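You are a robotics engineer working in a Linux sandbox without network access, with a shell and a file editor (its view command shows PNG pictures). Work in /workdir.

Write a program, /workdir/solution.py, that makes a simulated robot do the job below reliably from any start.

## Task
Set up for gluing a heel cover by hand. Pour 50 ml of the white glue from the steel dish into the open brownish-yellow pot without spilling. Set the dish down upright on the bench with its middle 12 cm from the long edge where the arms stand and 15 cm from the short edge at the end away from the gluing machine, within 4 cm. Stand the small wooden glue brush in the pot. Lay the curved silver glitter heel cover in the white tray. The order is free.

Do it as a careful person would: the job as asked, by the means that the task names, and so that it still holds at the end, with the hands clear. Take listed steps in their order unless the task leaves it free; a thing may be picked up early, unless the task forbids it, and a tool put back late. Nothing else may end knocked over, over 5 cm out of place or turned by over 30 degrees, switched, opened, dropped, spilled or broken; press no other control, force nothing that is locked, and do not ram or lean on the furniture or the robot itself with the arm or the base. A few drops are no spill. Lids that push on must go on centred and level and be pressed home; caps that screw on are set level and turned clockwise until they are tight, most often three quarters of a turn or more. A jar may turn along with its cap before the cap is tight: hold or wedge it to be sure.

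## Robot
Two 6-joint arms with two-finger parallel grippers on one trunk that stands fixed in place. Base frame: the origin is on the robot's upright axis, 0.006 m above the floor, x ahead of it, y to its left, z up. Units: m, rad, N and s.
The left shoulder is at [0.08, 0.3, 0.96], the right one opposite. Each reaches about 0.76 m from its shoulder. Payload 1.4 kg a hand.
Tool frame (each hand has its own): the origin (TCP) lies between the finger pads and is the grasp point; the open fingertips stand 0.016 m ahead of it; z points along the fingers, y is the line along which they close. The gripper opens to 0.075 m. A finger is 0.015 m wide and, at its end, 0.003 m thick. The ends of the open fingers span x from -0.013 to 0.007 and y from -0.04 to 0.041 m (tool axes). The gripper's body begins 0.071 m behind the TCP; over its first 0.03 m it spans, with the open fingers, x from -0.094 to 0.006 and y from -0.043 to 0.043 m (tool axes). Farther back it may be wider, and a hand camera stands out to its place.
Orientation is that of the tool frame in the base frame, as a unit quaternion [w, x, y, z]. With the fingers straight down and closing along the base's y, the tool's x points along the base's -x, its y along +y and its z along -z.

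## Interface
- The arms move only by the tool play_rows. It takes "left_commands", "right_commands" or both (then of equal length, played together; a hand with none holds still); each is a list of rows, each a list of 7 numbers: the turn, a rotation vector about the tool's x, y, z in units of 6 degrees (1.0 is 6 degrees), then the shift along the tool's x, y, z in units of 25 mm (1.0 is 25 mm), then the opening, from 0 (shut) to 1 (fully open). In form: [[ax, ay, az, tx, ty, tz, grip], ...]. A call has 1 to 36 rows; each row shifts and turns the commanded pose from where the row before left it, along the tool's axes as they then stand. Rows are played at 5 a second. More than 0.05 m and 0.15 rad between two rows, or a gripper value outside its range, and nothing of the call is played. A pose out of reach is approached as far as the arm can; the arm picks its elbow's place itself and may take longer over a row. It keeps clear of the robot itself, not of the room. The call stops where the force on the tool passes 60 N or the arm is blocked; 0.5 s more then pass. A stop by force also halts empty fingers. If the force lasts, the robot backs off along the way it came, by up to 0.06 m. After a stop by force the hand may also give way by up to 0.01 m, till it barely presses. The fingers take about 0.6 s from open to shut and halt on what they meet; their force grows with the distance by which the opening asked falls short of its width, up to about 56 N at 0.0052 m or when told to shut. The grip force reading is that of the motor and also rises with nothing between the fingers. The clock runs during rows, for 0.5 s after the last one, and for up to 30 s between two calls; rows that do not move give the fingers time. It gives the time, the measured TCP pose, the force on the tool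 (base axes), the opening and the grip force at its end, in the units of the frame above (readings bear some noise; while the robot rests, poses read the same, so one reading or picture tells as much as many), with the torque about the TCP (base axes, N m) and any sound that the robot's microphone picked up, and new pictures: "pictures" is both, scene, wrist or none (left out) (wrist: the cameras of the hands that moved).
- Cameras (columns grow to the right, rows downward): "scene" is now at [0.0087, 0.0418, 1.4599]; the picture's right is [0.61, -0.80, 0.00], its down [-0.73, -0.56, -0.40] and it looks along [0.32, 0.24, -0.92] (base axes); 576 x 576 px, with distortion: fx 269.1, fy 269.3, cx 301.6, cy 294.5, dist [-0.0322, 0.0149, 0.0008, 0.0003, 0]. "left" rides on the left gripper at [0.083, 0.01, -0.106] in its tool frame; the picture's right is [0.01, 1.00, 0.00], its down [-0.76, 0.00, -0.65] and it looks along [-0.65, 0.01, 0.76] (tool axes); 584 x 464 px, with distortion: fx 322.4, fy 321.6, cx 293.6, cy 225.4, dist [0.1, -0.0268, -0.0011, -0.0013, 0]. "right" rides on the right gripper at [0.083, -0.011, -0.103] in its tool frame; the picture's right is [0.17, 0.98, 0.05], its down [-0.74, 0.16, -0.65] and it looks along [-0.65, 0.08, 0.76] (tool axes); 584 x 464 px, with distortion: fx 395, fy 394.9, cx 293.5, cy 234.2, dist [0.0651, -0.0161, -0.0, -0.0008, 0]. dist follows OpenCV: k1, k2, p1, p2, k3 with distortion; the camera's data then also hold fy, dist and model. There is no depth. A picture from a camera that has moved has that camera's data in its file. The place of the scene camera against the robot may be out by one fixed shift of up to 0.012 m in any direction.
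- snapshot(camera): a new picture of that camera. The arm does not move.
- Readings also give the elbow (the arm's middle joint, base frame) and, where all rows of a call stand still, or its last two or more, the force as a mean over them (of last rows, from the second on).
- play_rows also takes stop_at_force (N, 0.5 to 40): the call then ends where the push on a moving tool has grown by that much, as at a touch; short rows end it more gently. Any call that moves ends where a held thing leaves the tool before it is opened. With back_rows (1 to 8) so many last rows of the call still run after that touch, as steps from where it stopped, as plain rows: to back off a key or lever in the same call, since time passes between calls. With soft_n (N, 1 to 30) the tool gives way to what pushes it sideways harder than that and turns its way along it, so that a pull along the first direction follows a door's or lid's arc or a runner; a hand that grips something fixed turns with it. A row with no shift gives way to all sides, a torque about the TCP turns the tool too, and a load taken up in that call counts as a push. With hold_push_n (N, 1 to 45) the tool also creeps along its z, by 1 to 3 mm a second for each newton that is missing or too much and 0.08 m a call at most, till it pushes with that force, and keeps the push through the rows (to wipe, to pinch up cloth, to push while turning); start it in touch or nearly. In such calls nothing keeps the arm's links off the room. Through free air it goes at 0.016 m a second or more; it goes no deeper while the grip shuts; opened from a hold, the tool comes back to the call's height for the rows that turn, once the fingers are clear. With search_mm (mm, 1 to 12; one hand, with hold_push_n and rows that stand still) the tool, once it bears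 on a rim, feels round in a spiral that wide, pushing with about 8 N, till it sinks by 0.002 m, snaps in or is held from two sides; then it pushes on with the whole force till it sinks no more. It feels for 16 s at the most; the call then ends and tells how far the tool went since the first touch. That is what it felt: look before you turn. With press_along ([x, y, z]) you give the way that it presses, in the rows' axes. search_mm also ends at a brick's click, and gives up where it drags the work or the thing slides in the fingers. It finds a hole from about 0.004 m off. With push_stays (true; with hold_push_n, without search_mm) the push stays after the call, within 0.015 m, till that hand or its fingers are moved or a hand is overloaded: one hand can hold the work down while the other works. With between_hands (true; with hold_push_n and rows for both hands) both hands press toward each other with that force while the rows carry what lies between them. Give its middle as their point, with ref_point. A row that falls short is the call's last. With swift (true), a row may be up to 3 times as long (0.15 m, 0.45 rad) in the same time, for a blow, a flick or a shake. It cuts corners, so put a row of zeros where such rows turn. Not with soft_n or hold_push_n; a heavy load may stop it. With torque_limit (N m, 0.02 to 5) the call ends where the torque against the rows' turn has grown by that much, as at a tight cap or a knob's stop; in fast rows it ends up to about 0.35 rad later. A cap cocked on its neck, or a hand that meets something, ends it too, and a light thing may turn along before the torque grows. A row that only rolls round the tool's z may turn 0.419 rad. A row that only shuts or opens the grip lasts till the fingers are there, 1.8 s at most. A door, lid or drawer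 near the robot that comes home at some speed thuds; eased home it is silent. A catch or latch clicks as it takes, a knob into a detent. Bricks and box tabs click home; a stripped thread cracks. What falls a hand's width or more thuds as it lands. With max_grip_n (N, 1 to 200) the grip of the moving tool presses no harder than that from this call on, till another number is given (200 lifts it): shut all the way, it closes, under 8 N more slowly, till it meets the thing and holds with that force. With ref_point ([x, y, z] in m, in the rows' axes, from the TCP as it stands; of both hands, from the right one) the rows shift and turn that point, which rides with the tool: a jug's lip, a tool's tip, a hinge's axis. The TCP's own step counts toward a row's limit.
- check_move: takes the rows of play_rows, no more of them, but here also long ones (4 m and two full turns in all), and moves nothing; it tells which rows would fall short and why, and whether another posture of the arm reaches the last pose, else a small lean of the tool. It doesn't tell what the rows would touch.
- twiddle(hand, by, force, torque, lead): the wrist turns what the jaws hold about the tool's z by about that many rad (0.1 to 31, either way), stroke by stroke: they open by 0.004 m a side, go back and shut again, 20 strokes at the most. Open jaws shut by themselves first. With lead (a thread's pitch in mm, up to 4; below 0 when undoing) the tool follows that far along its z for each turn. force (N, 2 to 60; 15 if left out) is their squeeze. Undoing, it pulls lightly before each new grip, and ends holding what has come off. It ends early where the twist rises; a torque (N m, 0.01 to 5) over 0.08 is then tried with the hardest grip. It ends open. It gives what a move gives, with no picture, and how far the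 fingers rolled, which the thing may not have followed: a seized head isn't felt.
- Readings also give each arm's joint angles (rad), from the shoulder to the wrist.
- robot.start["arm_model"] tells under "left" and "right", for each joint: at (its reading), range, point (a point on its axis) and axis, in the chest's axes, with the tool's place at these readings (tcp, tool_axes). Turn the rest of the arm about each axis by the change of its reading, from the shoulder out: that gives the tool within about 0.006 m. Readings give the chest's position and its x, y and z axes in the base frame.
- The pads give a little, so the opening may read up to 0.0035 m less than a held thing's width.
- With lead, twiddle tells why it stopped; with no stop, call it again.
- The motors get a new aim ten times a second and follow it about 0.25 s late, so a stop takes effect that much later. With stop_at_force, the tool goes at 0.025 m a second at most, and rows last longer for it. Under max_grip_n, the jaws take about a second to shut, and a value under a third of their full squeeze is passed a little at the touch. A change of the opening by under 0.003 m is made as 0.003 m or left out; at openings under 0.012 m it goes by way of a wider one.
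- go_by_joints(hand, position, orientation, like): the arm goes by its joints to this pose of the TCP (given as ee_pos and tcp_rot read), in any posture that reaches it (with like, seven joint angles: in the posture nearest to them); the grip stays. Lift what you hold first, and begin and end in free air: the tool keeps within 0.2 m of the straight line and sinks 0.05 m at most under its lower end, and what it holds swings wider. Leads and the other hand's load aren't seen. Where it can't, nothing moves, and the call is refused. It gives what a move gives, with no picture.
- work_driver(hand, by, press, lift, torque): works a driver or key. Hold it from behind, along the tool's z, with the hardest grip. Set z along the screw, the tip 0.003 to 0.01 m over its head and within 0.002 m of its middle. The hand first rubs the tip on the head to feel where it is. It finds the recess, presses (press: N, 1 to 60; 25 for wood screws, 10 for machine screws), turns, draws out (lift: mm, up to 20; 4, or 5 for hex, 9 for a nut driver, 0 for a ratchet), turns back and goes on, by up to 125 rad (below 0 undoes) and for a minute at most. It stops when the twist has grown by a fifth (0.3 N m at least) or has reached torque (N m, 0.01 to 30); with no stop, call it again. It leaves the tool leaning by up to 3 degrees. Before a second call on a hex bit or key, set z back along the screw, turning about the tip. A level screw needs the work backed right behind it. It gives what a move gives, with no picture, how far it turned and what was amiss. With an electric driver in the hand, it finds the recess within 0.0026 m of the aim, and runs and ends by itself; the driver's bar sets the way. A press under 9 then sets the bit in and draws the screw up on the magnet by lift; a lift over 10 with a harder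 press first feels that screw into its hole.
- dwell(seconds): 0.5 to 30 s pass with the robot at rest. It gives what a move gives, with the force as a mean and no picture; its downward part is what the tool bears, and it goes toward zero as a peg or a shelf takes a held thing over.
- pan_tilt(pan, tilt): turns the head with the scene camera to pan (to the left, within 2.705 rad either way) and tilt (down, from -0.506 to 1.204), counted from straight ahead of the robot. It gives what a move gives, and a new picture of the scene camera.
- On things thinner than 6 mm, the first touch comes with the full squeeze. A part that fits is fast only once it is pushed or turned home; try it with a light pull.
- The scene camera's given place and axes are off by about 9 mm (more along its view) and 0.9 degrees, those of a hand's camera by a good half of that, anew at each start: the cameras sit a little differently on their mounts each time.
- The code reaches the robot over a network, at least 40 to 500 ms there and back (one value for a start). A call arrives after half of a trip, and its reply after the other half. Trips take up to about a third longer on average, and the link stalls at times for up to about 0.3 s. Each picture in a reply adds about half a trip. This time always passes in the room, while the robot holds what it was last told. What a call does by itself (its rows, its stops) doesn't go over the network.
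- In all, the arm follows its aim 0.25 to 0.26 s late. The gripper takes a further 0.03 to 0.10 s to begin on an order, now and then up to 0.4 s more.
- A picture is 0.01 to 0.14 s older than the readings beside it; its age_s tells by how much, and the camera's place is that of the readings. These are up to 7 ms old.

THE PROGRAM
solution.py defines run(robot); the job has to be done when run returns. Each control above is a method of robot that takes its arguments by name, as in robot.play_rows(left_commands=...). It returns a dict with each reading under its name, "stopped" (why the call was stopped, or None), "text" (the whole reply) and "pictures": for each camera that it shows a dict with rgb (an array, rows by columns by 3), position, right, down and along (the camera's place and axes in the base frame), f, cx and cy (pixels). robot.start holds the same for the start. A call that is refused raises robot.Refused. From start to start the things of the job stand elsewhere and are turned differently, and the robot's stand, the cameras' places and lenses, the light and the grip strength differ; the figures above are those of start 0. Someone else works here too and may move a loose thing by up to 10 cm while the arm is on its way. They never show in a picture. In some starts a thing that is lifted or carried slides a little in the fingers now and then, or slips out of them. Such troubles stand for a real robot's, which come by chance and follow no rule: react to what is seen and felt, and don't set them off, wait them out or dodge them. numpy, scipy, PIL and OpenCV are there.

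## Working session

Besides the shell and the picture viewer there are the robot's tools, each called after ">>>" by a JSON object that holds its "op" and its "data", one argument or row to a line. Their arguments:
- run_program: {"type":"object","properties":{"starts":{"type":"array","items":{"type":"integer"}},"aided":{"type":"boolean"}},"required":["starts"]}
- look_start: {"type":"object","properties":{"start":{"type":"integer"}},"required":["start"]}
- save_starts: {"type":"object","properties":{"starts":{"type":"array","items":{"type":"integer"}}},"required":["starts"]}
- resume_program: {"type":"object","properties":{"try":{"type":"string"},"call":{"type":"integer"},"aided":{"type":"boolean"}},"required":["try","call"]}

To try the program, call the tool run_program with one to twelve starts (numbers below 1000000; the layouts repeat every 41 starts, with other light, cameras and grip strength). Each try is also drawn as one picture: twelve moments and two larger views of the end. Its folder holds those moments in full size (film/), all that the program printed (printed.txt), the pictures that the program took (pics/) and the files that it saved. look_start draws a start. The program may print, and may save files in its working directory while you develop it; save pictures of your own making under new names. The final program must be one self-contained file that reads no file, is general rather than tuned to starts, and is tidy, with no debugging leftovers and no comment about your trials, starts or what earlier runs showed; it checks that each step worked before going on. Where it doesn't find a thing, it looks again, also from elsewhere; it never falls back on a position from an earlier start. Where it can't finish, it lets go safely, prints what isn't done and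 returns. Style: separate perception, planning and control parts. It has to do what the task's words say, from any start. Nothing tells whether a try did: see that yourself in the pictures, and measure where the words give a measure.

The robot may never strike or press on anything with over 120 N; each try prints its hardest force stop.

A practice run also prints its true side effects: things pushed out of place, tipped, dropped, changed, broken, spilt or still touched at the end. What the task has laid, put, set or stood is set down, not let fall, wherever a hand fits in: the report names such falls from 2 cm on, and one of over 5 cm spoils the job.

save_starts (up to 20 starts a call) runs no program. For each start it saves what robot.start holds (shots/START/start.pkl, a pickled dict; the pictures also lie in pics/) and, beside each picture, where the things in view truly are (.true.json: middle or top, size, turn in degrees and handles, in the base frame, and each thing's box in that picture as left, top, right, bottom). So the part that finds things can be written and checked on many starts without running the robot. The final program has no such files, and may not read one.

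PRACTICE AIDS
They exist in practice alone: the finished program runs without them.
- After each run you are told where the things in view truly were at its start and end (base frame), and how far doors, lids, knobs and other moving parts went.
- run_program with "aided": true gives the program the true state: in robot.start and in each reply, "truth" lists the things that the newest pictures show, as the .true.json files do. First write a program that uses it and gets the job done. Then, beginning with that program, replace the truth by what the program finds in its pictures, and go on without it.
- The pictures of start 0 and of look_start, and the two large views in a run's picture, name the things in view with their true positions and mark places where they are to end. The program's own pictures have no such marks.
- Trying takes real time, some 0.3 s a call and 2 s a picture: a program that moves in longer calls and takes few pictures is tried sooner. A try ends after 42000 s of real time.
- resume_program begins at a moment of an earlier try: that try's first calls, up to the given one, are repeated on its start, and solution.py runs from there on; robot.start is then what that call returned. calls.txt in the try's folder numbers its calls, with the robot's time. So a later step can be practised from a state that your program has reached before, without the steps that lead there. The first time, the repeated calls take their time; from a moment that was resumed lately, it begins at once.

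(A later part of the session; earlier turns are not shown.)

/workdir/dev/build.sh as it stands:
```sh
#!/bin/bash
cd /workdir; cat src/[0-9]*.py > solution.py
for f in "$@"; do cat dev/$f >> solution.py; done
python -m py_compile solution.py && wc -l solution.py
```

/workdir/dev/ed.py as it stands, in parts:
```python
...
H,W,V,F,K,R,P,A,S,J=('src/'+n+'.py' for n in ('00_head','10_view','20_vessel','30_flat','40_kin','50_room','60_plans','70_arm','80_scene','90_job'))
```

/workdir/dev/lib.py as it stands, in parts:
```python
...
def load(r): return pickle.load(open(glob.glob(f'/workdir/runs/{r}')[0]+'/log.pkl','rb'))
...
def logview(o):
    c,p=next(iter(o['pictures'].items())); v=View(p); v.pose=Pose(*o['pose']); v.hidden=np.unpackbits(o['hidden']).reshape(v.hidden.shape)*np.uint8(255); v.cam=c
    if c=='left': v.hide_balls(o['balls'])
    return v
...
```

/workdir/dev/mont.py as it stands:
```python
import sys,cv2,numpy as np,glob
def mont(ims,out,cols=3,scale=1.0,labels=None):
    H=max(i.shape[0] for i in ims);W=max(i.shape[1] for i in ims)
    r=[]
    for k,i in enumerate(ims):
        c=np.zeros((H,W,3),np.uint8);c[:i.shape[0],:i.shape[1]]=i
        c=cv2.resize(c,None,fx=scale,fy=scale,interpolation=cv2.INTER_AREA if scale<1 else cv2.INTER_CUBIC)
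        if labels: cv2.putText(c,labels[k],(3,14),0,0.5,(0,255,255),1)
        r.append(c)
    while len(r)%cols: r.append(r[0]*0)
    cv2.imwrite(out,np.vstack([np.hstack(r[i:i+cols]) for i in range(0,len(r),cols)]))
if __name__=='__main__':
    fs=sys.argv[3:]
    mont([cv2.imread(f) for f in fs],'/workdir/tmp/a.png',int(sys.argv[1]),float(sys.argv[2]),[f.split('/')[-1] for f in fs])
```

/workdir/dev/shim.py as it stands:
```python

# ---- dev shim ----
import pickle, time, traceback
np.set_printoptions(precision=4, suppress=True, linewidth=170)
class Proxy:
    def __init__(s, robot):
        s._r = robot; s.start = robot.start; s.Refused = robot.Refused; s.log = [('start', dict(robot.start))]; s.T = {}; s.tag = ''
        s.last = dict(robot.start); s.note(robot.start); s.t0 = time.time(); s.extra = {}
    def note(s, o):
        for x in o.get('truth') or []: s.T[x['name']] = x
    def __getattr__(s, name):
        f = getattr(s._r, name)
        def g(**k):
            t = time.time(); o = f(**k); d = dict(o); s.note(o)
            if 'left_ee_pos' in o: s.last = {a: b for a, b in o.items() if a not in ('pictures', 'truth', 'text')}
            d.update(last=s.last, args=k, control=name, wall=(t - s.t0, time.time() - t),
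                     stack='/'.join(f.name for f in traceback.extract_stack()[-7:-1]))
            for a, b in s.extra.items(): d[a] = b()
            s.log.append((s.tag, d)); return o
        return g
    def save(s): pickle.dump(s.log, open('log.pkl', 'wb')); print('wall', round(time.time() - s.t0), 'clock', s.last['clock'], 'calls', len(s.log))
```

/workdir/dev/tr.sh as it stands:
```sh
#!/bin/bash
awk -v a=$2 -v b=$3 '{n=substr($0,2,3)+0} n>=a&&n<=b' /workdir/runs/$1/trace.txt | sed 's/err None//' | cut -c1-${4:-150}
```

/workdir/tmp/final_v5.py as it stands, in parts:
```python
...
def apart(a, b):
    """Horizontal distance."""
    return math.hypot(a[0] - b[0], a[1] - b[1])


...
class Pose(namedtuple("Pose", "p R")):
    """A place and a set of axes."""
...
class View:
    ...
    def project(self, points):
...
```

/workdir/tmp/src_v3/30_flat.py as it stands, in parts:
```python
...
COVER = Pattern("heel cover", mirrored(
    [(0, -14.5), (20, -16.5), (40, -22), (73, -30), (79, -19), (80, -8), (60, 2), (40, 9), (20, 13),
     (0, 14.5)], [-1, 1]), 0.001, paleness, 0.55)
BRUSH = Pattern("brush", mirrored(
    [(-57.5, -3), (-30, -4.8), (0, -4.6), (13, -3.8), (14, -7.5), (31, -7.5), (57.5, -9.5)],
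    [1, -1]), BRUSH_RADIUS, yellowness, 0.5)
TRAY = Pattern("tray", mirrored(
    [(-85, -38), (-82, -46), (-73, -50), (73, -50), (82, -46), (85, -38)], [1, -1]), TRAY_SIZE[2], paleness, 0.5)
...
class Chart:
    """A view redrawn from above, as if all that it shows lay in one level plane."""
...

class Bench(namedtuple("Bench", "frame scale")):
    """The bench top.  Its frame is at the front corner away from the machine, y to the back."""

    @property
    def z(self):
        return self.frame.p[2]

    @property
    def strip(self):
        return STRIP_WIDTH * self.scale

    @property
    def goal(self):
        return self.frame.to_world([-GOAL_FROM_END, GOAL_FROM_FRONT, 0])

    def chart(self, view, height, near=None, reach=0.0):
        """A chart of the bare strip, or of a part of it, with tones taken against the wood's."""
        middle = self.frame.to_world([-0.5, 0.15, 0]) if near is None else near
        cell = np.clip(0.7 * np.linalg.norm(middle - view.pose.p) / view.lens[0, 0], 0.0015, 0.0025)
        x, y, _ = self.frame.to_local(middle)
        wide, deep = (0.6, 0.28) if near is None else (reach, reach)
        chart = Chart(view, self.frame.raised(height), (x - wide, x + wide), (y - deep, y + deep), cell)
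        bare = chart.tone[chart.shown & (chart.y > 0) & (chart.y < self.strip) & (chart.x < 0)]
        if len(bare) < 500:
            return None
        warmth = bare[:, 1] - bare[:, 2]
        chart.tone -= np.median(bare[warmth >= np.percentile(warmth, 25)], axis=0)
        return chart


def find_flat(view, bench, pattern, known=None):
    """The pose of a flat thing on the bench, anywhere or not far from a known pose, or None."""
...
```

```bash
cd /workdir && grep -n "STRIP_WIDTH =" -B6 -A8 src/*.py | cut -c1-170; cat dev/ed.py; python - <<'E'
p='/workdir/src/30_flat.py'; s=open(p).read()
old="""        chart.tone -= np.median(bare[warmth >= np.percentile(warmth, 25)], axis=0)
"""
new="""        pale = np.percentile(warmth, 25)
        wood = (warmth >= pale) & (warmth < max(pale + 0.25, POT_WARMTH))      # the pot may fill a low view
        chart.tone -= np.median(bare[wood], axis=0)
"""
assert s.count(old)==1; s=s.replace(old,new)
old='''class Bench(namedtuple("Bench", "frame scale")):'''
new='''POT_WARMTH = 0.6        # the pot's red against its blue, as a logarithm, is more than this; the bench's is less


'''+old
assert s.count(old)==1; open(p,'w').write(s.replace(old,new))
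E
cd dev && export OMP_NUM_THREADS=1 && cat > t_z.py <<'E'
from lib import *
import importlib.util
sp=importlib.util.spec_from_file_location('old','/workdir/tmp/final_v5.py'); old=importlib.util.module_from_spec(sp); sp.loader.exec_module(old)
import types
newchart=Bench.chart; oldchart=types.FunctionType(old.Bench.chart.__code__,newchart.__globals__,argdefs=old.Bench.chart.__defaults__)
orig=Chart.match; S=[]
def m(self,*a,**k):
    o=orig(self,*a,**k); S.append(o.score); return o
Chart.match=m
n=k=0; rows=[]
for f in sorted(glob.glob('/workdir/runs/0[2-5]*/log.pkl')):
    L=pickle.load(open(f,'rb'))
    for i,(tag,o) in enumerate(L):
        if not(o.get('bench') and 'pose' in o and o.get('pictures') and 'places' in o and 'balls' in o and 'sight' in o['stack']): continue
        v=logview(o); b=Bench(Pose(*o['bench'][0]),o['bench'][1])
        for pat in {'StandBrush':[BRUSH],'LayCover':[COVER,TRAY]}.get(tag,[]):
            if pat.name not in o['places']: continue
            K=Pose(*o['places'][pat.name]); px=v.project(K.p[None])[0]
            if not(170<px[0]<420 and 30<px[1]<300) or abs(K.R[2,2])<.9: continue
            a,c=(g(b,v,pat.height*b.scale,K.p,.22) for g in (oldchart,newchart))
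            if a is None: continue
            n+=1; d=abs(a.tone[0,0]-c.tone[0,0])[1:].max()
            if d<.015: continue
            k+=1; r=[]
            for g in (oldchart,newchart):
                Bench.chart=g; S.clear(); p=find_flat(v,b,pat,K); r.append((p,max(S)))
            sh=r[0][0] and r[1][0] and apart(r[0][0].p,r[1][0].p)
            rows.append(r[1][1]-r[0][1])
            if (r[0][0] is None)!=(r[1][0] is None) or sh and sh>.002 or abs(rows[-1])>.04:
                print(f.split('/')[-2],i,pat.name,'dref %.2f'%d,'score %.2f -> %.2f'%(r[0][1],r[1][1]),[p and round(1000*apart(p.p,K.p)) for p,_ in r])
print(n,k,np.percentile(rows,[0,10,50,90,100]))
E
time python t_z.py
```

```text
src/00_head.py-33-GLUE_HEAD = 0.0028      # how high glue stands over a lip without running
src/00_head.py-34-GLUE_CREEP = 0.0013     # how far it climbs a slope that it wets
src/00_head.py-35-TRAY_SIZE = np.array([0.170, 0.100, 0.030])
src/00_head.py-36-BRUSH_LENGTH = 0.115
src/00_head.py-37-BRUSH_RADIUS = 0.005
src/00_head.py-38-BENCH_HEIGHT = 0.75     # a first guess only
src/00_head.py:39:STRIP_WIDTH = 0.267     # bare wood between the bench's front edge and the mat
src/00_head.py-40-
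src/00_head.py-41-FULL_OPENING = 0.075
src/00_head.py-42-TRUNK = np.array([(-0.1, -0.415, 0.795), (0.16, 0.415, 0.858)])      # the plate that bears the arms
src/00_head.py-43-
src/00_head.py-44-
src/00_head.py-45-class Trouble(Exception):
src/00_head.py-46-    """A step could not be done as planned."""
src/00_head.py-47-

def sub(path, old, new, count=1):
    path='/workdir/'+path; s=open(path).read(); assert old in s,(path,old); open(path,'w').write(s.replace(old,new,count))
def between(path, a, b, new):
    path='/workdir/'+path; s=open(path).read(); i=s.index(a); j=s.index(b,i) if b else len(s); open(path,'w').write(s[:i]+new+s[j:])
H,W,V,F,K,R,P,A,S,J=('src/'+n+'.py' for n in ('00_head','10_view','20_vessel','30_flat','40_kin','50_room','60_plans','70_arm','80_scene','90_job'))
023_start2 248 brush dref 0.02 score 0.63 -> 0.62 [2, 4]
023_start8 154 brush dref 0.34 score 0.56 -> 0.67 [8, 6]
023_start8 156 brush dref 0.30 score 0.60 -> 0.78 [1, 2]
024_start39 138 brush dref 0.28 score 0.73 -> 0.79 [0, 2]
035_start1358 164 brush dref 0.32 score 0.60 -> 0.80 [6, 4]
035_start1358 168 brush dref 0.27 score 0.65 -> 0.76 [1, 2]
035_start1358 178 brush dref 0.32 score 0.63 -> 0.81 [13, 12]
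037_start3694 145 brush dref 0.57 score 0.33 -> 0.51 [None, 49]
037_start3694 156 brush dref 0.25 score 0.63 -> 0.69 [6, 5]
037_start3694 160 brush dref 0.23 score 0.70 -> 0.76 [0, 0]
051_start10131 166 brush dref 0.54 score 0.37 -> 0.75 [None, 6]
051_start10131 170 brush dref 0.52 score 0.38 -> 0.79 [None, 5]
051_start10131 179 brush dref 0.51 score 0.35 -> 0.71 [None, 7]
051_start10131 182 brush dref 0.50 score 0.33 -> 0.77 [None, 7]
051_start10131 191 brush dref 0.51 score 0.37 -> 0.71 [None, 9]
051_start10131 194 brush dref 0.51 score 0.32 -> 0.76 [None, 9]
051_start10131 203 brush dref 0.52 score 0.36 -> 0.70 [None, 7]
051_start10131 206 brush dref 0.51 score 0.30 -> 0.77 [None, 9]
051_start10131 215 brush dref 0.51 score 0.32 -> 0.74 [None, 7]
051_start10131 218 brush dref 0.50 score 0.33 -> 0.78 [None, 8]
051_start10131 227 brush dref 0.52 score 0.35 -> 0.68 [None, 6]
051_start10131 230 brush dref 0.51 score 0.32 -> 0.78 [None, 8]
1069 61 [-0.0199 -0.0135 -0.0019  0.4057  0.4654]
real	1m37.504s
user	1m34.672s
sys	0m2.437s
```

```bash
cd /workdir && dev/tr.sh 037_start3694 138 162 150 | grep -v "set_grip"; cd dev && OMP_NUM_THREADS=1 python mont.py 4 0.6 $(for d in ../runs/050_*; do ls $d/pics/*_right.png | tail -1; done); cd .. && dev/build.sh && diff solution.py tmp/final_v5.py; awk 'length>120' solution.py | wc -l; grep -c go_by_joints runs/050_*/calls.txt
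```

```text
[139  234.5] note pot [ 0.529 -0.167  0.826] d 0.24 sup 0.80  [-0.6 -5.2]
[141  237.4] note brush [ 0.449 -0.22   0.786] d 0.25 yaw -71  0.99/0.79 0.99/0.79  
[141  237.4] plan_brush (0.5, 35, False) 1.2s
[145  245.2] not seen brush
[145  245.2] !! home_in Moved the brush is not where it was
[145  245.2] RECOVER Moved('the brush is not where it was')
[146  247.6] ===== standing the brush in the pot
[148  252.3] note pot [ 0.52  -0.166  0.828] d 0.24 sup 0.80  [-0.5 -4.7]
[150  255.6] note brush [ 0.457 -0.27   0.786] d 0.25 yaw -71  0.99/0.79 0.88/0.68  
[152  257.7] note brush [ 0.455 -0.275  0.786] d 0.25 yaw -71  0.99/0.79 0.99/0.79  
[152  257.7] plan_brush (0.28, 34, False) 1.2s
[156  265.0] note brush [ 0.45  -0.27   0.786] d 0.18 yaw -69  0.99/0.63 0.99/0.63  
[160  269.0] note brush [ 0.45  -0.27   0.786] d 0.18 yaw -71  1.00/0.70 1.00/0.70  
2402 solution.py
700,702d699
< POT_WARMTH = 0.6        # the pot's red against its blue, as a logarithm, is more than this; the bench's is less
< 
< 
729,731c726
<         pale = np.percentile(warmth, 25)
<         wood = (warmth >= pale) & (warmth < max(pale + 0.25, POT_WARMTH))      # the pot may fill a low view
<         chart.tone -= np.median(bare[wood], axis=0)
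---
>         chart.tone -= np.median(bare[warmth >= np.percentile(warmth, 25)], axis=0)
0
runs/050_start10005/calls.txt:0
runs/050_start10131/calls.txt:0
runs/050_start10257/calls.txt:0
runs/050_start10384/calls.txt:0
runs/050_start10511/calls.txt:0
runs/050_start10638/calls.txt:0
runs/050_start10764/calls.txt:0
runs/050_start10891/calls.txt:0
runs/050_start11018/calls.txt:1
runs/050_start11144/calls.txt:0
runs/050_start11270/calls.txt:0
runs/050_start11396/calls.txt:0
```

View /workdir/tmp/a.png

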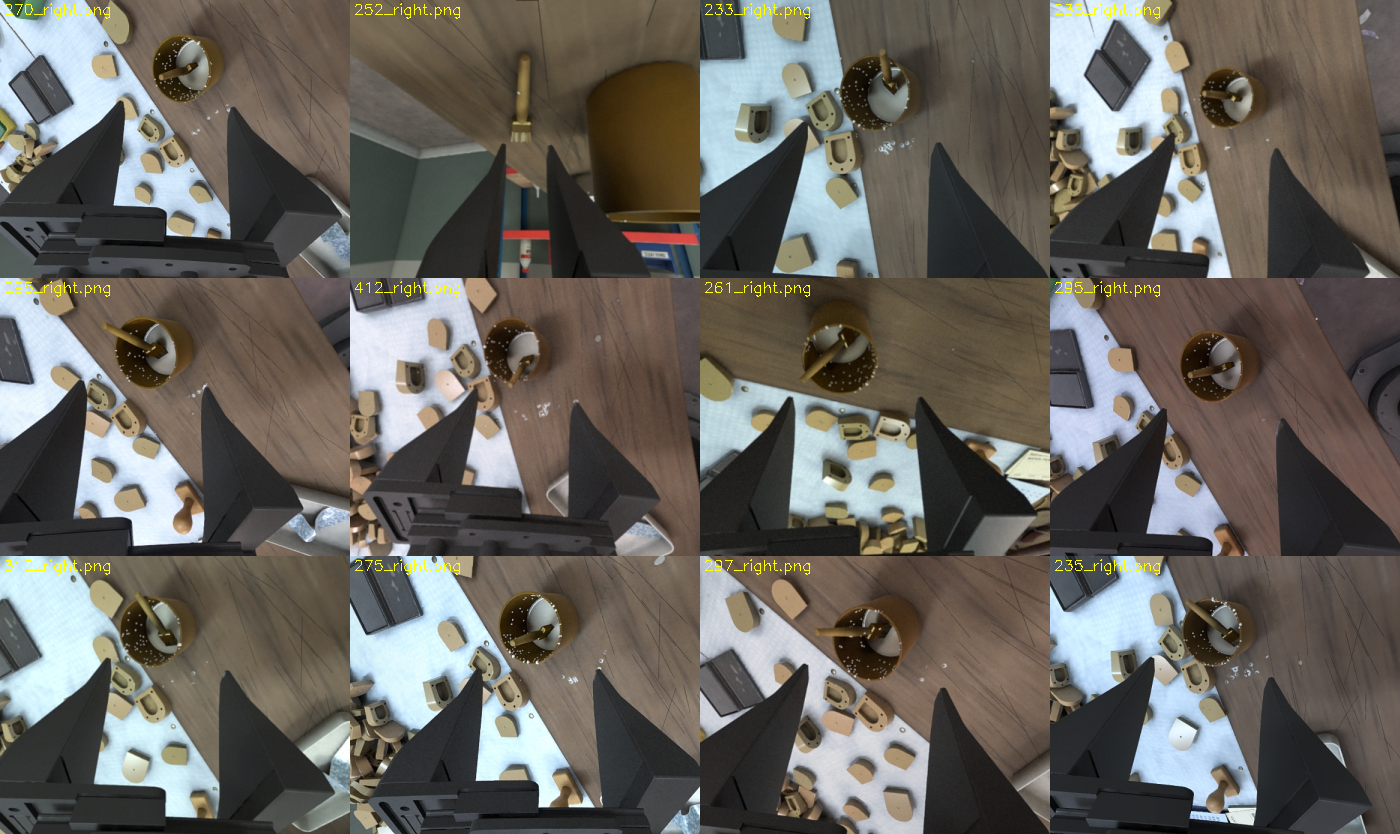

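```bash
cd /workdir && grep -n -B4 -A3 go_by_joints runs/050_start11018/calls.txt | cut -c1-160; ls runs/050_start10638/pics/*.png | sed 's/.*\///; s/.png//' | tr '\n' ' '; cd dev; OMP_NUM_THREADS=1 python mont.py 6 0.4 $(ls ../runs/050_start10638/pics/*.png | awk -F/ '{n=substr($NF,1,3)+0} n>9&&n<274'); sed -n '/^class Step/,/^class DishStep/p' ../solution.py
```

```text
227-227 335.4 s play_rows
228-228 336.4 s play_rows
229-229 337.2 s play_rows
230-230 338.8 s play_rows
231:231 339.6 s go_by_joints
232-232 341.4 s play_rows
233-233 344.1 s play_rows
234-234 344.2 s snapshot
000_left 000_right 000_scene 003_scene 006_right 009_right 011_scene 014_right 016_right 021_right 025_right 033_right 037_right 073_right 075_right 080_right 085_right 119_right 122_right 126_right 131_right 165_right 167_right 169_right 174_right 178_right 209_right 211_right 216_right 219_right 249_right 252_right 271_right 274_right 276_right 279_left 285_right 289_right 293_right 315_right 317_right 323_right 326_left 329_left 331_left 334_left 336_left 338_left 340_left 345_right 364_right 366_right 368_right 370_right 375_right 380_right 393_right 397_right 412_right class Step:
    """A part of the job.  `do` begins by looking, so that it can be tried again after any mishap."""

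    words = ""
    tries = 6

    def __init__(self, work):
        self.work, self.arm = work, work.hand

    def do(self):
        raise NotImplementedError

    def put_back(self):
        raise NotImplementedError

    def attempt(self):
        """Do the step, and return what kept it from being done, if anything did."""
        for _ in range(self.tries):
            try:
                return self.do()
            except Exception as error:      # whatever went wrong, the hand has to be freed safely
                trouble = error
                self.recover()
            if self.arm.holds or isinstance(trouble, PastMending):
                break
        return trouble

    def recover(self):
        """Put down what the hand still holds, and take it clear."""
        for _ in range(2):
            with suppress(Exception):
                if self.arm.holds:
                    self.put_back()
                self.arm.load = NO_LOAD
                self.withdraw()

    def withdraw(self):
        arm = self.arm
        rise = self.work.bench.z + 0.12 - arm.goal.p[2]
        if rise > 0.01:
            arm.follow(lifted(arm.model, self.work.room(arm, BRUSH), arm.goal, rise) or arm.goal.raised(0.03))


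class LookRound(Step):
    words = "finding the bench, the dish and the pot"
    tries = 3

    def do(self):
        with suppress(Trouble):     # what is missing is looked for again when it is needed
            self.work.survey(THINGS)
        self.work.calibrate()

    def recover(self):
        """The hands are empty and clear of the bench."""


class LayCover(Step):
    words = "laying the heel cover in the tray"
    origin = None       # where the cover was last taken up, and a pose above that
    empty_share = 0.0   # how much of the tray looked like the cover before that was first taken up

    def do(self):
        work = self.work
        arm = self.arm = self.choose_arm()
        if self.lies_in_tray():
            return
        work.inspect(arm, COVER)
        plan = required(self.plan(arm), "take the cover to the tray")
        self.pick_up(plan)
        self.let_down(*self.bring_over_tray(plan))
        if not self.lies_in_tray():
            raise Trouble("the cover doesn't show in the tray")

    def plan(self, arm):
        work = self.work
        cover, tray = work.locate(COVER), work.locate(TRAY)
        return plan_cover(arm.model, work.room(arm, partner_rests=True), cover, tray)

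    def choose_arm(self):
        work = self.work
        plans = {arm: self.plan(arm) for arm in (work.hand, work.other)}
        best = cheapest([plan and (plan.cost + 0.3 * (arm is not self.arm), arm) for arm, plan in plans.items()])
        arm = best[1] if best else self.arm
        if arm is work.other and not arm.model.offset.any():
            work.watch_pot()
        work.rest(work.partner(arm))
        return arm

    def lies_in_tray(self):
        view = self.work.inspect(self.arm, TRAY)
        share = cover_share(view, self.work.places[TRAY], self.work.bench.scale)
        if self.origin is None:
            self.empty_share = share
        return share > self.empty_share + 0.08

    def pick_up(self, plan):
        work, arm = self.work, self.arm
        arm.grip = FOLD_OPENING
        arm.travel(work.room(arm), plan.grasp.raised(0.045))
        above = lifted(arm.model, work.room(arm), plan.grasp, FOLD_LIFT)
        grasp = work.land_at(arm, COVER, plan.grasp)
        self.origin = grasp, above
        arm.press_evenly(FOLD_PRESS)
        arm.set_grip(0.0, step=0.01)
        arm.follow(grasp.raised(0.02), above, speed=0.08)
        if not arm.holds:
            raise Trouble("the cover slides away under the fingers")
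        arm.load = FOLD_LOAD

    def bring_over_tray(self, plan):
        """Hold the cover over the tray; return the pose for letting go and one clear above it."""
        work, arm = self.work, self.arm
        confirmed = False
        for _ in range(4):
            tray, room = work.places[TRAY], work.room(arm)
            release = required(plan_laying(arm.model, room, tray, plan.flip, plan.pitch), "reach into the tray")[1]
            above = lifted(arm.model, room, release, FOLD_LIFT, FOLD_LOAD)
            arm.travel(room, above)
            try:
                return work.home_in(arm, TRAY, release, lambda pose: pose.shifted(0.7 * (above.p - release.p))), above
            except Moved:
                if confirmed:       # the cover merely hides too much of it
                    work.places[TRAY] = tray
                    return release, above
            arm.follow(above)
            work.inspect(arm, TRAY)
            confirmed = apart(tray.p, work.places[TRAY].p) < 0.015
        raise Trouble("the tray keeps moving")

    def let_down(self, release, above):
        arm = self.arm
        if not arm.holds:
            raise Trouble("the cover has slipped out of the fingers")
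        arm.follow(laying_approach(release), speed=0.06)
        arm.touch_down(release, 0.01)
        # A hand that presses slides outward, and a light tray goes along: this draws both back.
        arm.follow(release.raised(arm.pose.p[2] - release.p[2] - SPREAD_PRESS), speed=0.04)
        arm.set_grip(laying_opening(release), step=0.012)
        arm.load = NO_LOAD
        arm.follow(above, speed=0.08)

    def put_back(self):
        self.withdraw()
        self.arm.travel(self.work.room(self.arm), self.origin[1])
        self.let_down(*self.origin)


class DishStep(Step):
```

View /workdir/tmp/a.png

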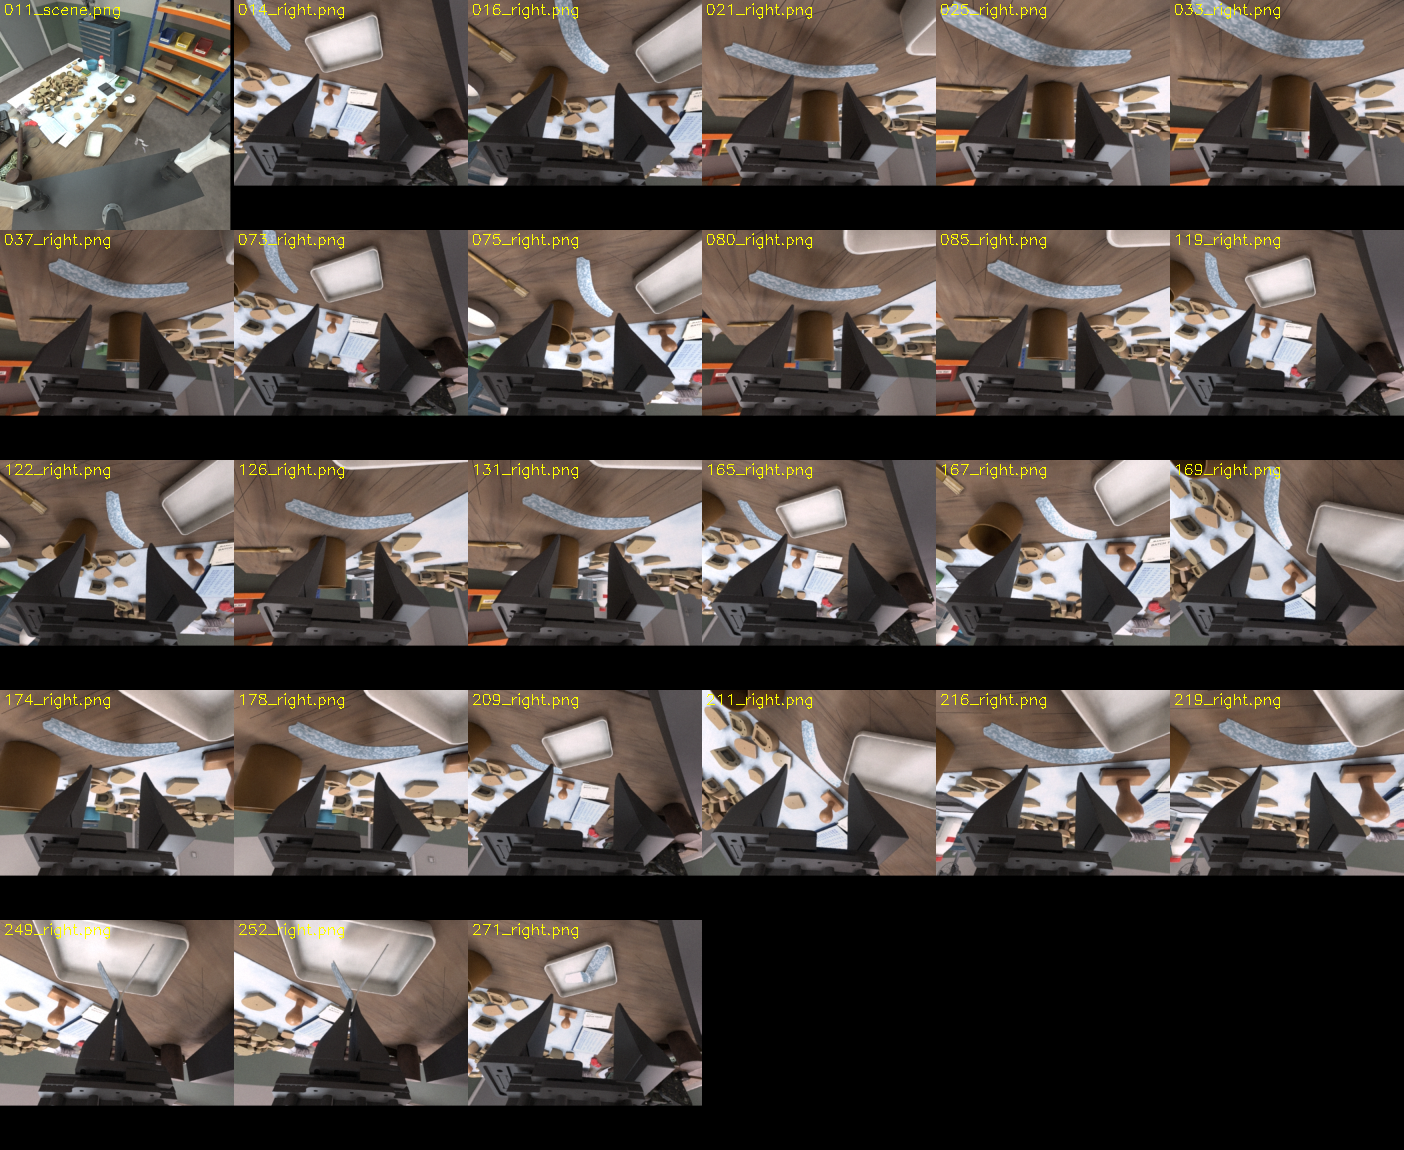

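```bash
cd /workdir && cp solution.py tmp/final_v6.py && sed -n '/    def touch_down/,/^class Workplace/p' solution.py | head -120; sed -n '/^# The cover is pinched/,/^# The brush is taken/p' solution.py; cat dev/only_cover.py; dev/build.sh shim.py trace.py only_cover.py
```

```text
    def touch_down(self, pose, beyond):
        """Sink to a pose, and at most so far beyond it; return whether the hand has come to bear on something."""
        self.follow(pose.raised(0.016), speed=0.05)
        self.settle()
        free = self.reading("ft_force")[2]
        while self.pose.p[2] > pose.p[2] - beyond:
            height = self.pose.p[2]
            step = np.clip(BEARING_LAG + 0.002 - self.lag, 0.005, min(0.012, height - pose.p[2] + beyond + 0.005))
            self.follow(self.goal.raised(-step), speed=0.025)
            held_up = self.lag > BEARING_LAG and height - self.pose.p[2] < 0.3 * step
            if held_up or self.reading("ft_force")[2] > free + BEARING_FORCE:
                self.trim = np.zeros(3)
                self.follow(Pose(self.pose.p - UP * 0.004, pose.R))
                return True
        return False

    def press_evenly(self, depth):
        """Press down, and lean sideways till both fingertips bear alike."""
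        self.follow(self.goal.raised(-depth), speed=0.04)
        moments = []
        while len(moments) < 12 and (len(moments) < 3 or abs(np.mean(moments[-3:])) > 0.07):
            moments.append(self.pose.R[:, 0] @ self.reading("moment"))
            lean = turn(self.pose.R[:, 0] * np.clip(0.045 * moments[-1], -0.018, 0.018))
            self.follow(self.goal.turned(lean, self.goal.to_world(FOLD_POINT)))

    def set_grip(self, opening, step=FULL_OPENING):
        """Open or shut the fingers, in steps if it has to be gentle."""
        count = max(1, math.ceil(abs(opening - self.grip) / step))
        for self.grip in np.linspace(self.grip, opening, count + 1)[1:]:
            self.play([self.aim])
        self.play([self.aim])

    def shut_gently(self):
        """Close on a thin wall by the least steps, so that it comes square to the pads without a jerk."""
        self.set_grip(0.013, step=0.005)
        while self.grip > 0:
            self.set_grip(max(min(self.grip, self.opening) - GRIP_STEP, 0.0))
        for change in (-GRIP_STEP, GRIP_STEP, GRIP_STEP):       # fingers that have halted early need a fresh order
            if self.reading("finger_force") < FIRM_SQUEEZE:
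                self.set_grip(max(self.opening + change, 0.002))
                self.set_grip(0.0)

    def look(self, calibrate=False):
        """A view from the hand's camera, at its true pose and with the hand masked."""
        view = View(self.link.call("snapshot", camera=self.side)["pictures"][self.side])
        view.pose = self.pose @ self.model.mount
        if calibrate and self.opening > 0.045 and len(self.camera_shifts) < 5:
            shift = camera_offset(view, self.pose, self.opening)
            if shift is not None:
                self.camera_shifts.append(shift)
                self.model.camera_shift = np.median(self.camera_shifts, axis=0)
        view.pose = self.model.camera(self.pose)
        for hull in self.model.hand_hulls(self.opening):
            view.hide(self.pose.to_world(hull))
        view.hide_balls(carried_balls(self.pose, self.load))
        return view


# =============================================================================
# The job
# =============================================================================
THINGS = (DISH, POT, COVER, BRUSH, TRAY)
HEAD_TURNS = [(-0.2, 1.0), (-0.55, 0.9), (0.2, 1.1)]     # pan and tilt
# How large each thing is, and from how far a hand's camera looks at it.
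LOOKS = {DISH: (0.06, 0.21), POT: (0.065, 0.24), COVER: (0.08, 0.27), BRUSH: (0.065, 0.25), TRAY: (0.09, 0.34)}


class Workplace:
# The cover is pinched up into a fold, with both fingertips pressing on it.
FOLD_OPENING = 0.060
FOLD_PRESS = 0.026      # how far the command goes beyond the touch
SPREAD_PRESS = 0.005    # likewise, while the opening fingers undo the fold
FOLD_LIFT = 0.11
FOLD_POINT = np.array([0.002, 0.0, TIP_AHEAD])
FOLD_LOAD = np.array([(0.0, side * 0.03, 0.055, 0.025) for side in (-1, 1)])

CoverPlan = namedtuple("CoverPlan", "cost grasp flip pitch")


def fold_pose(cover, flip, pitch, lean=0.0):
    axes = cover.R @ turn_z(flip + math.pi / 2) @ turn_x(lean) @ turn_y(-pitch) @ FINGERS_DOWN
    return Pose(cover.to_world([0, -0.003, 0]) - axes @ FOLD_POINT, axes)


def laying_opening(tool):
    """How far the fingers open in the tray: the less, the more the lower one would dig in."""
    return FOLD_OPENING * (1.07 - 1.1 * abs(tool.R[2, 1]))


def laying_approach(release):
    """Where the cover's ends meet the floor.  A leaning hand drifts from there, so that no end tucks under."""
    across = release.R[:, 1]
    return release.shifted((UP - 1.3 * across[2] * across * FLAT) * 0.05)


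def plan_laying(model, room, tray, flip, pitch):
    """The cost and tool pose for laying the held cover along the tray, or None."""
    options = []
    off_trunk = heading(0) + UP
    changes = itertools.product((0, -0.15, 0.15), np.arange(-3, 4) * 0.17, np.arange(-4, 5) * 0.12, (0, 0.007, 0.014))
    for cost, (skew, more, lean, dodge) in sorted((np.abs(c) @ [2, 1.2, 3.5, 45], c) for c in changes):
        if cost > cost_of(cheapest(options)):
            break
        for end in (0, math.pi):
            cover = tray @ Pose(UP * (0.004 - TRAY_SIZE[2]) * room.bench.scale, turn_z(end + skew))
            tool = fold_pose(cover.shifted(cover.R[:, 1] * 0.01 + off_trunk * dodge), flip, pitch + more, lean)
            if reaches(model, laying_approach(tool), tool.raised(0.016), tool.raised(-0.015)):
                gap = room.clearance(model.balls(tool, laying_opening(tool)))
                if gap > 0.002 and lifted(model, room, tool, FOLD_LIFT, FOLD_LOAD):
                    options.append((cost + 3 * tightness(gap, 0.015), tool))
    return cheapest(options)


def plan_cover(model, room, cover, tray):
    """How an arm best takes the cover to the tray, or None.

    Till its fingers have felt the bench its height is unsure, so it keeps well off the vessels if it can.
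    """
    options = []
    for pitch, flip in itertools.product((0, 0.17, -0.17, 0.34, -0.34, 0.51, -0.51), (0, math.pi)):
        grasp = fold_pose(cover, flip, pitch)
        body = model.balls(grasp, FOLD_OPENING)
        gap = room.clearance(body)
        cost = 1.5 * abs(pitch) + 3 * tightness(gap, 0.015) + 2 * tightness(room.vessel_clearance(body), 0.05) \
            + tightness(model.slack(grasp), 0.3)
        if gap < 0.002 or cost > cost_of(cheapest(options)):
            continue
        if reaches(model, grasp.raised(-FOLD_PRESS - 0.015), grasp, grasp.raised(0.045)) \
                and lifted(model, room, grasp, FOLD_LIFT):
            laying = plan_laying(model, room, tray, flip, pitch)
            if laying:
                options.append(CoverPlan(cost + laying[0], grasp, flip, pitch))
    return cheapest(options)


# The brush is taken near its handle's end, if it can be with the fingers slanted toward its head.
def job(robot):
    work = Workplace(robot)
    print(LookRound(work).attempt() or LayCover(work).attempt())
2497 solution.py
```

>>> {"op": "run_program", "data": {
  "starts": [10638],
  "aided": true
}}

```text
start 10638: the program ran to its end; ended at 337 s after 215 calls; force stops 0; side effects: none; picture: runs/052_start10638/film.png
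truly, at the start (base frame, m): steel glue dish middle [0.66, -0.312, 0.754], turned 121.0 degrees; yellow glue pot middle [0.55, -0.134, 0.776], turned 46.0 degrees; bench back strip top [0.348, 0.014, 0.734], turned 130.0 degrees; glue brush middle [0.522, -0.272, 0.739], turned 68.0 degrees; long glitter heel cover middle [0.442, -0.112, 0.735], its own corners [[0.476, -0.093, 0.735], [0.455, -0.041, 0.735], [0.389, -0.161, 0.735], [0.444, -0.151, 0.735]], 100% lying open; white work tray middle [0.336, 0.035, 0.749], turned 161.0 degrees; wooden mallet middle [0.357, 0.499, 0.787], turned -169.0 degrees; batch card middle [0.41, 0.218, 0.743], turned 139.0 degrees; glued block of batch cards middle [0.41, 0.212, 0.739], turned 132.0 degrees; yellow pull ring middle [0.43, 0.377, 0.737], turned 138.0 degrees; tangle of rubber bands middle [0.31, 0.5, 0.753], turned 145.0 degrees; tally sheet middle [0.503, 0.313, 0.748], its own corners [[0.611, 0.314, 0.747], [0.538, 0.416, 0.747], [0.395, 0.312, 0.747], [0.468, 0.211, 0.747]], 100% lying open; glue pot lid middle [0.435, 0.444, 0.739], turned 130.0 degrees; tally book middle [0.516, 0.322, 0.741], turned 126.0 degrees; rubber stamp middle [0.468, 0.124, 0.774], turned 125.0 degrees; tangle of rubber bands middle [0.344, 0.548, 0.753], turned 145.0 degrees
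truly, at the end (base frame, m): steel glue dish middle [0.66, -0.312, 0.754], turned 121.0 degrees; yellow glue pot middle [0.55, -0.134, 0.776], turned 46.0 degrees; bench back strip top [0.348, 0.014, 0.734], turned 130.0 degrees; glue brush middle [0.522, -0.272, 0.739], turned 68.0 degrees; long glitter heel cover middle [0.472, 0.03, 0.735], its own corners [[0.466, 0.069, 0.735], [0.41, 0.068, 0.735], [0.498, -0.037, 0.735], [0.509, 0.018, 0.735]], 100% lying open; white work tray middle [0.336, 0.035, 0.749], turned 161.0 degrees; rubber stamp middle [0.468, 0.124, 0.774], turned 125.0 degrees; small shoe heel middle [0.577, 0.006, 0.743], turned -25.0 degrees; large shoe heel middle [0.589, 0.135, 0.746], turned 8.0 degrees; glued block of batch cards middle [0.41, 0.212, 0.739], turned 132.0 degrees; batch card middle [0.41, 0.218, 0.743], turned 139.0 degrees; large shoe heel middle [0.6, -0.044, 0.742], turned 133.0 degrees; medium shoe heel middle [0.669, -0.032, 0.745], turned -31.0 degrees; medium shoe heel middle [0.688, 0.049, 0.745], turned -125.0 degrees; medium shoe heel middle [0.651, -0.079, 0.741], turned 152.0 degrees; tally sheet middle [0.503, 0.313, 0.748], its own corners [[0.611, 0.314, 0.747], [0.538, 0.416, 0.747], [0.395, 0.312, 0.747], [0.468, 0.211, 0.747]], 100% lying open
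[  7   23.3] scale 0.9833 true 0.9803 head [ 20.4   9.9 -16.2] cam [[0.4, -5.0, -7.1]] goal [ 0.6855 -0.3922  0.7209]
[ 60  102.8] RECOVER Trouble('the cover slides away under the fingers')
[101  158.8] RECOVER Trouble('the cover slides away under the fingers')
[132  202.6] RECOVER Trouble('the cover slides away under the fingers')
[170  256.7] RECOVER Trouble('the cover slides away under the fingers')
[204  312.8] RECOVER Trouble('the cover slides away under the fingers')
[215  336.3] RECOVER Trouble('no way to take the cover to the tray')
no way to take the cover to the tray
wall 540 clock 336.3 calls 216
```

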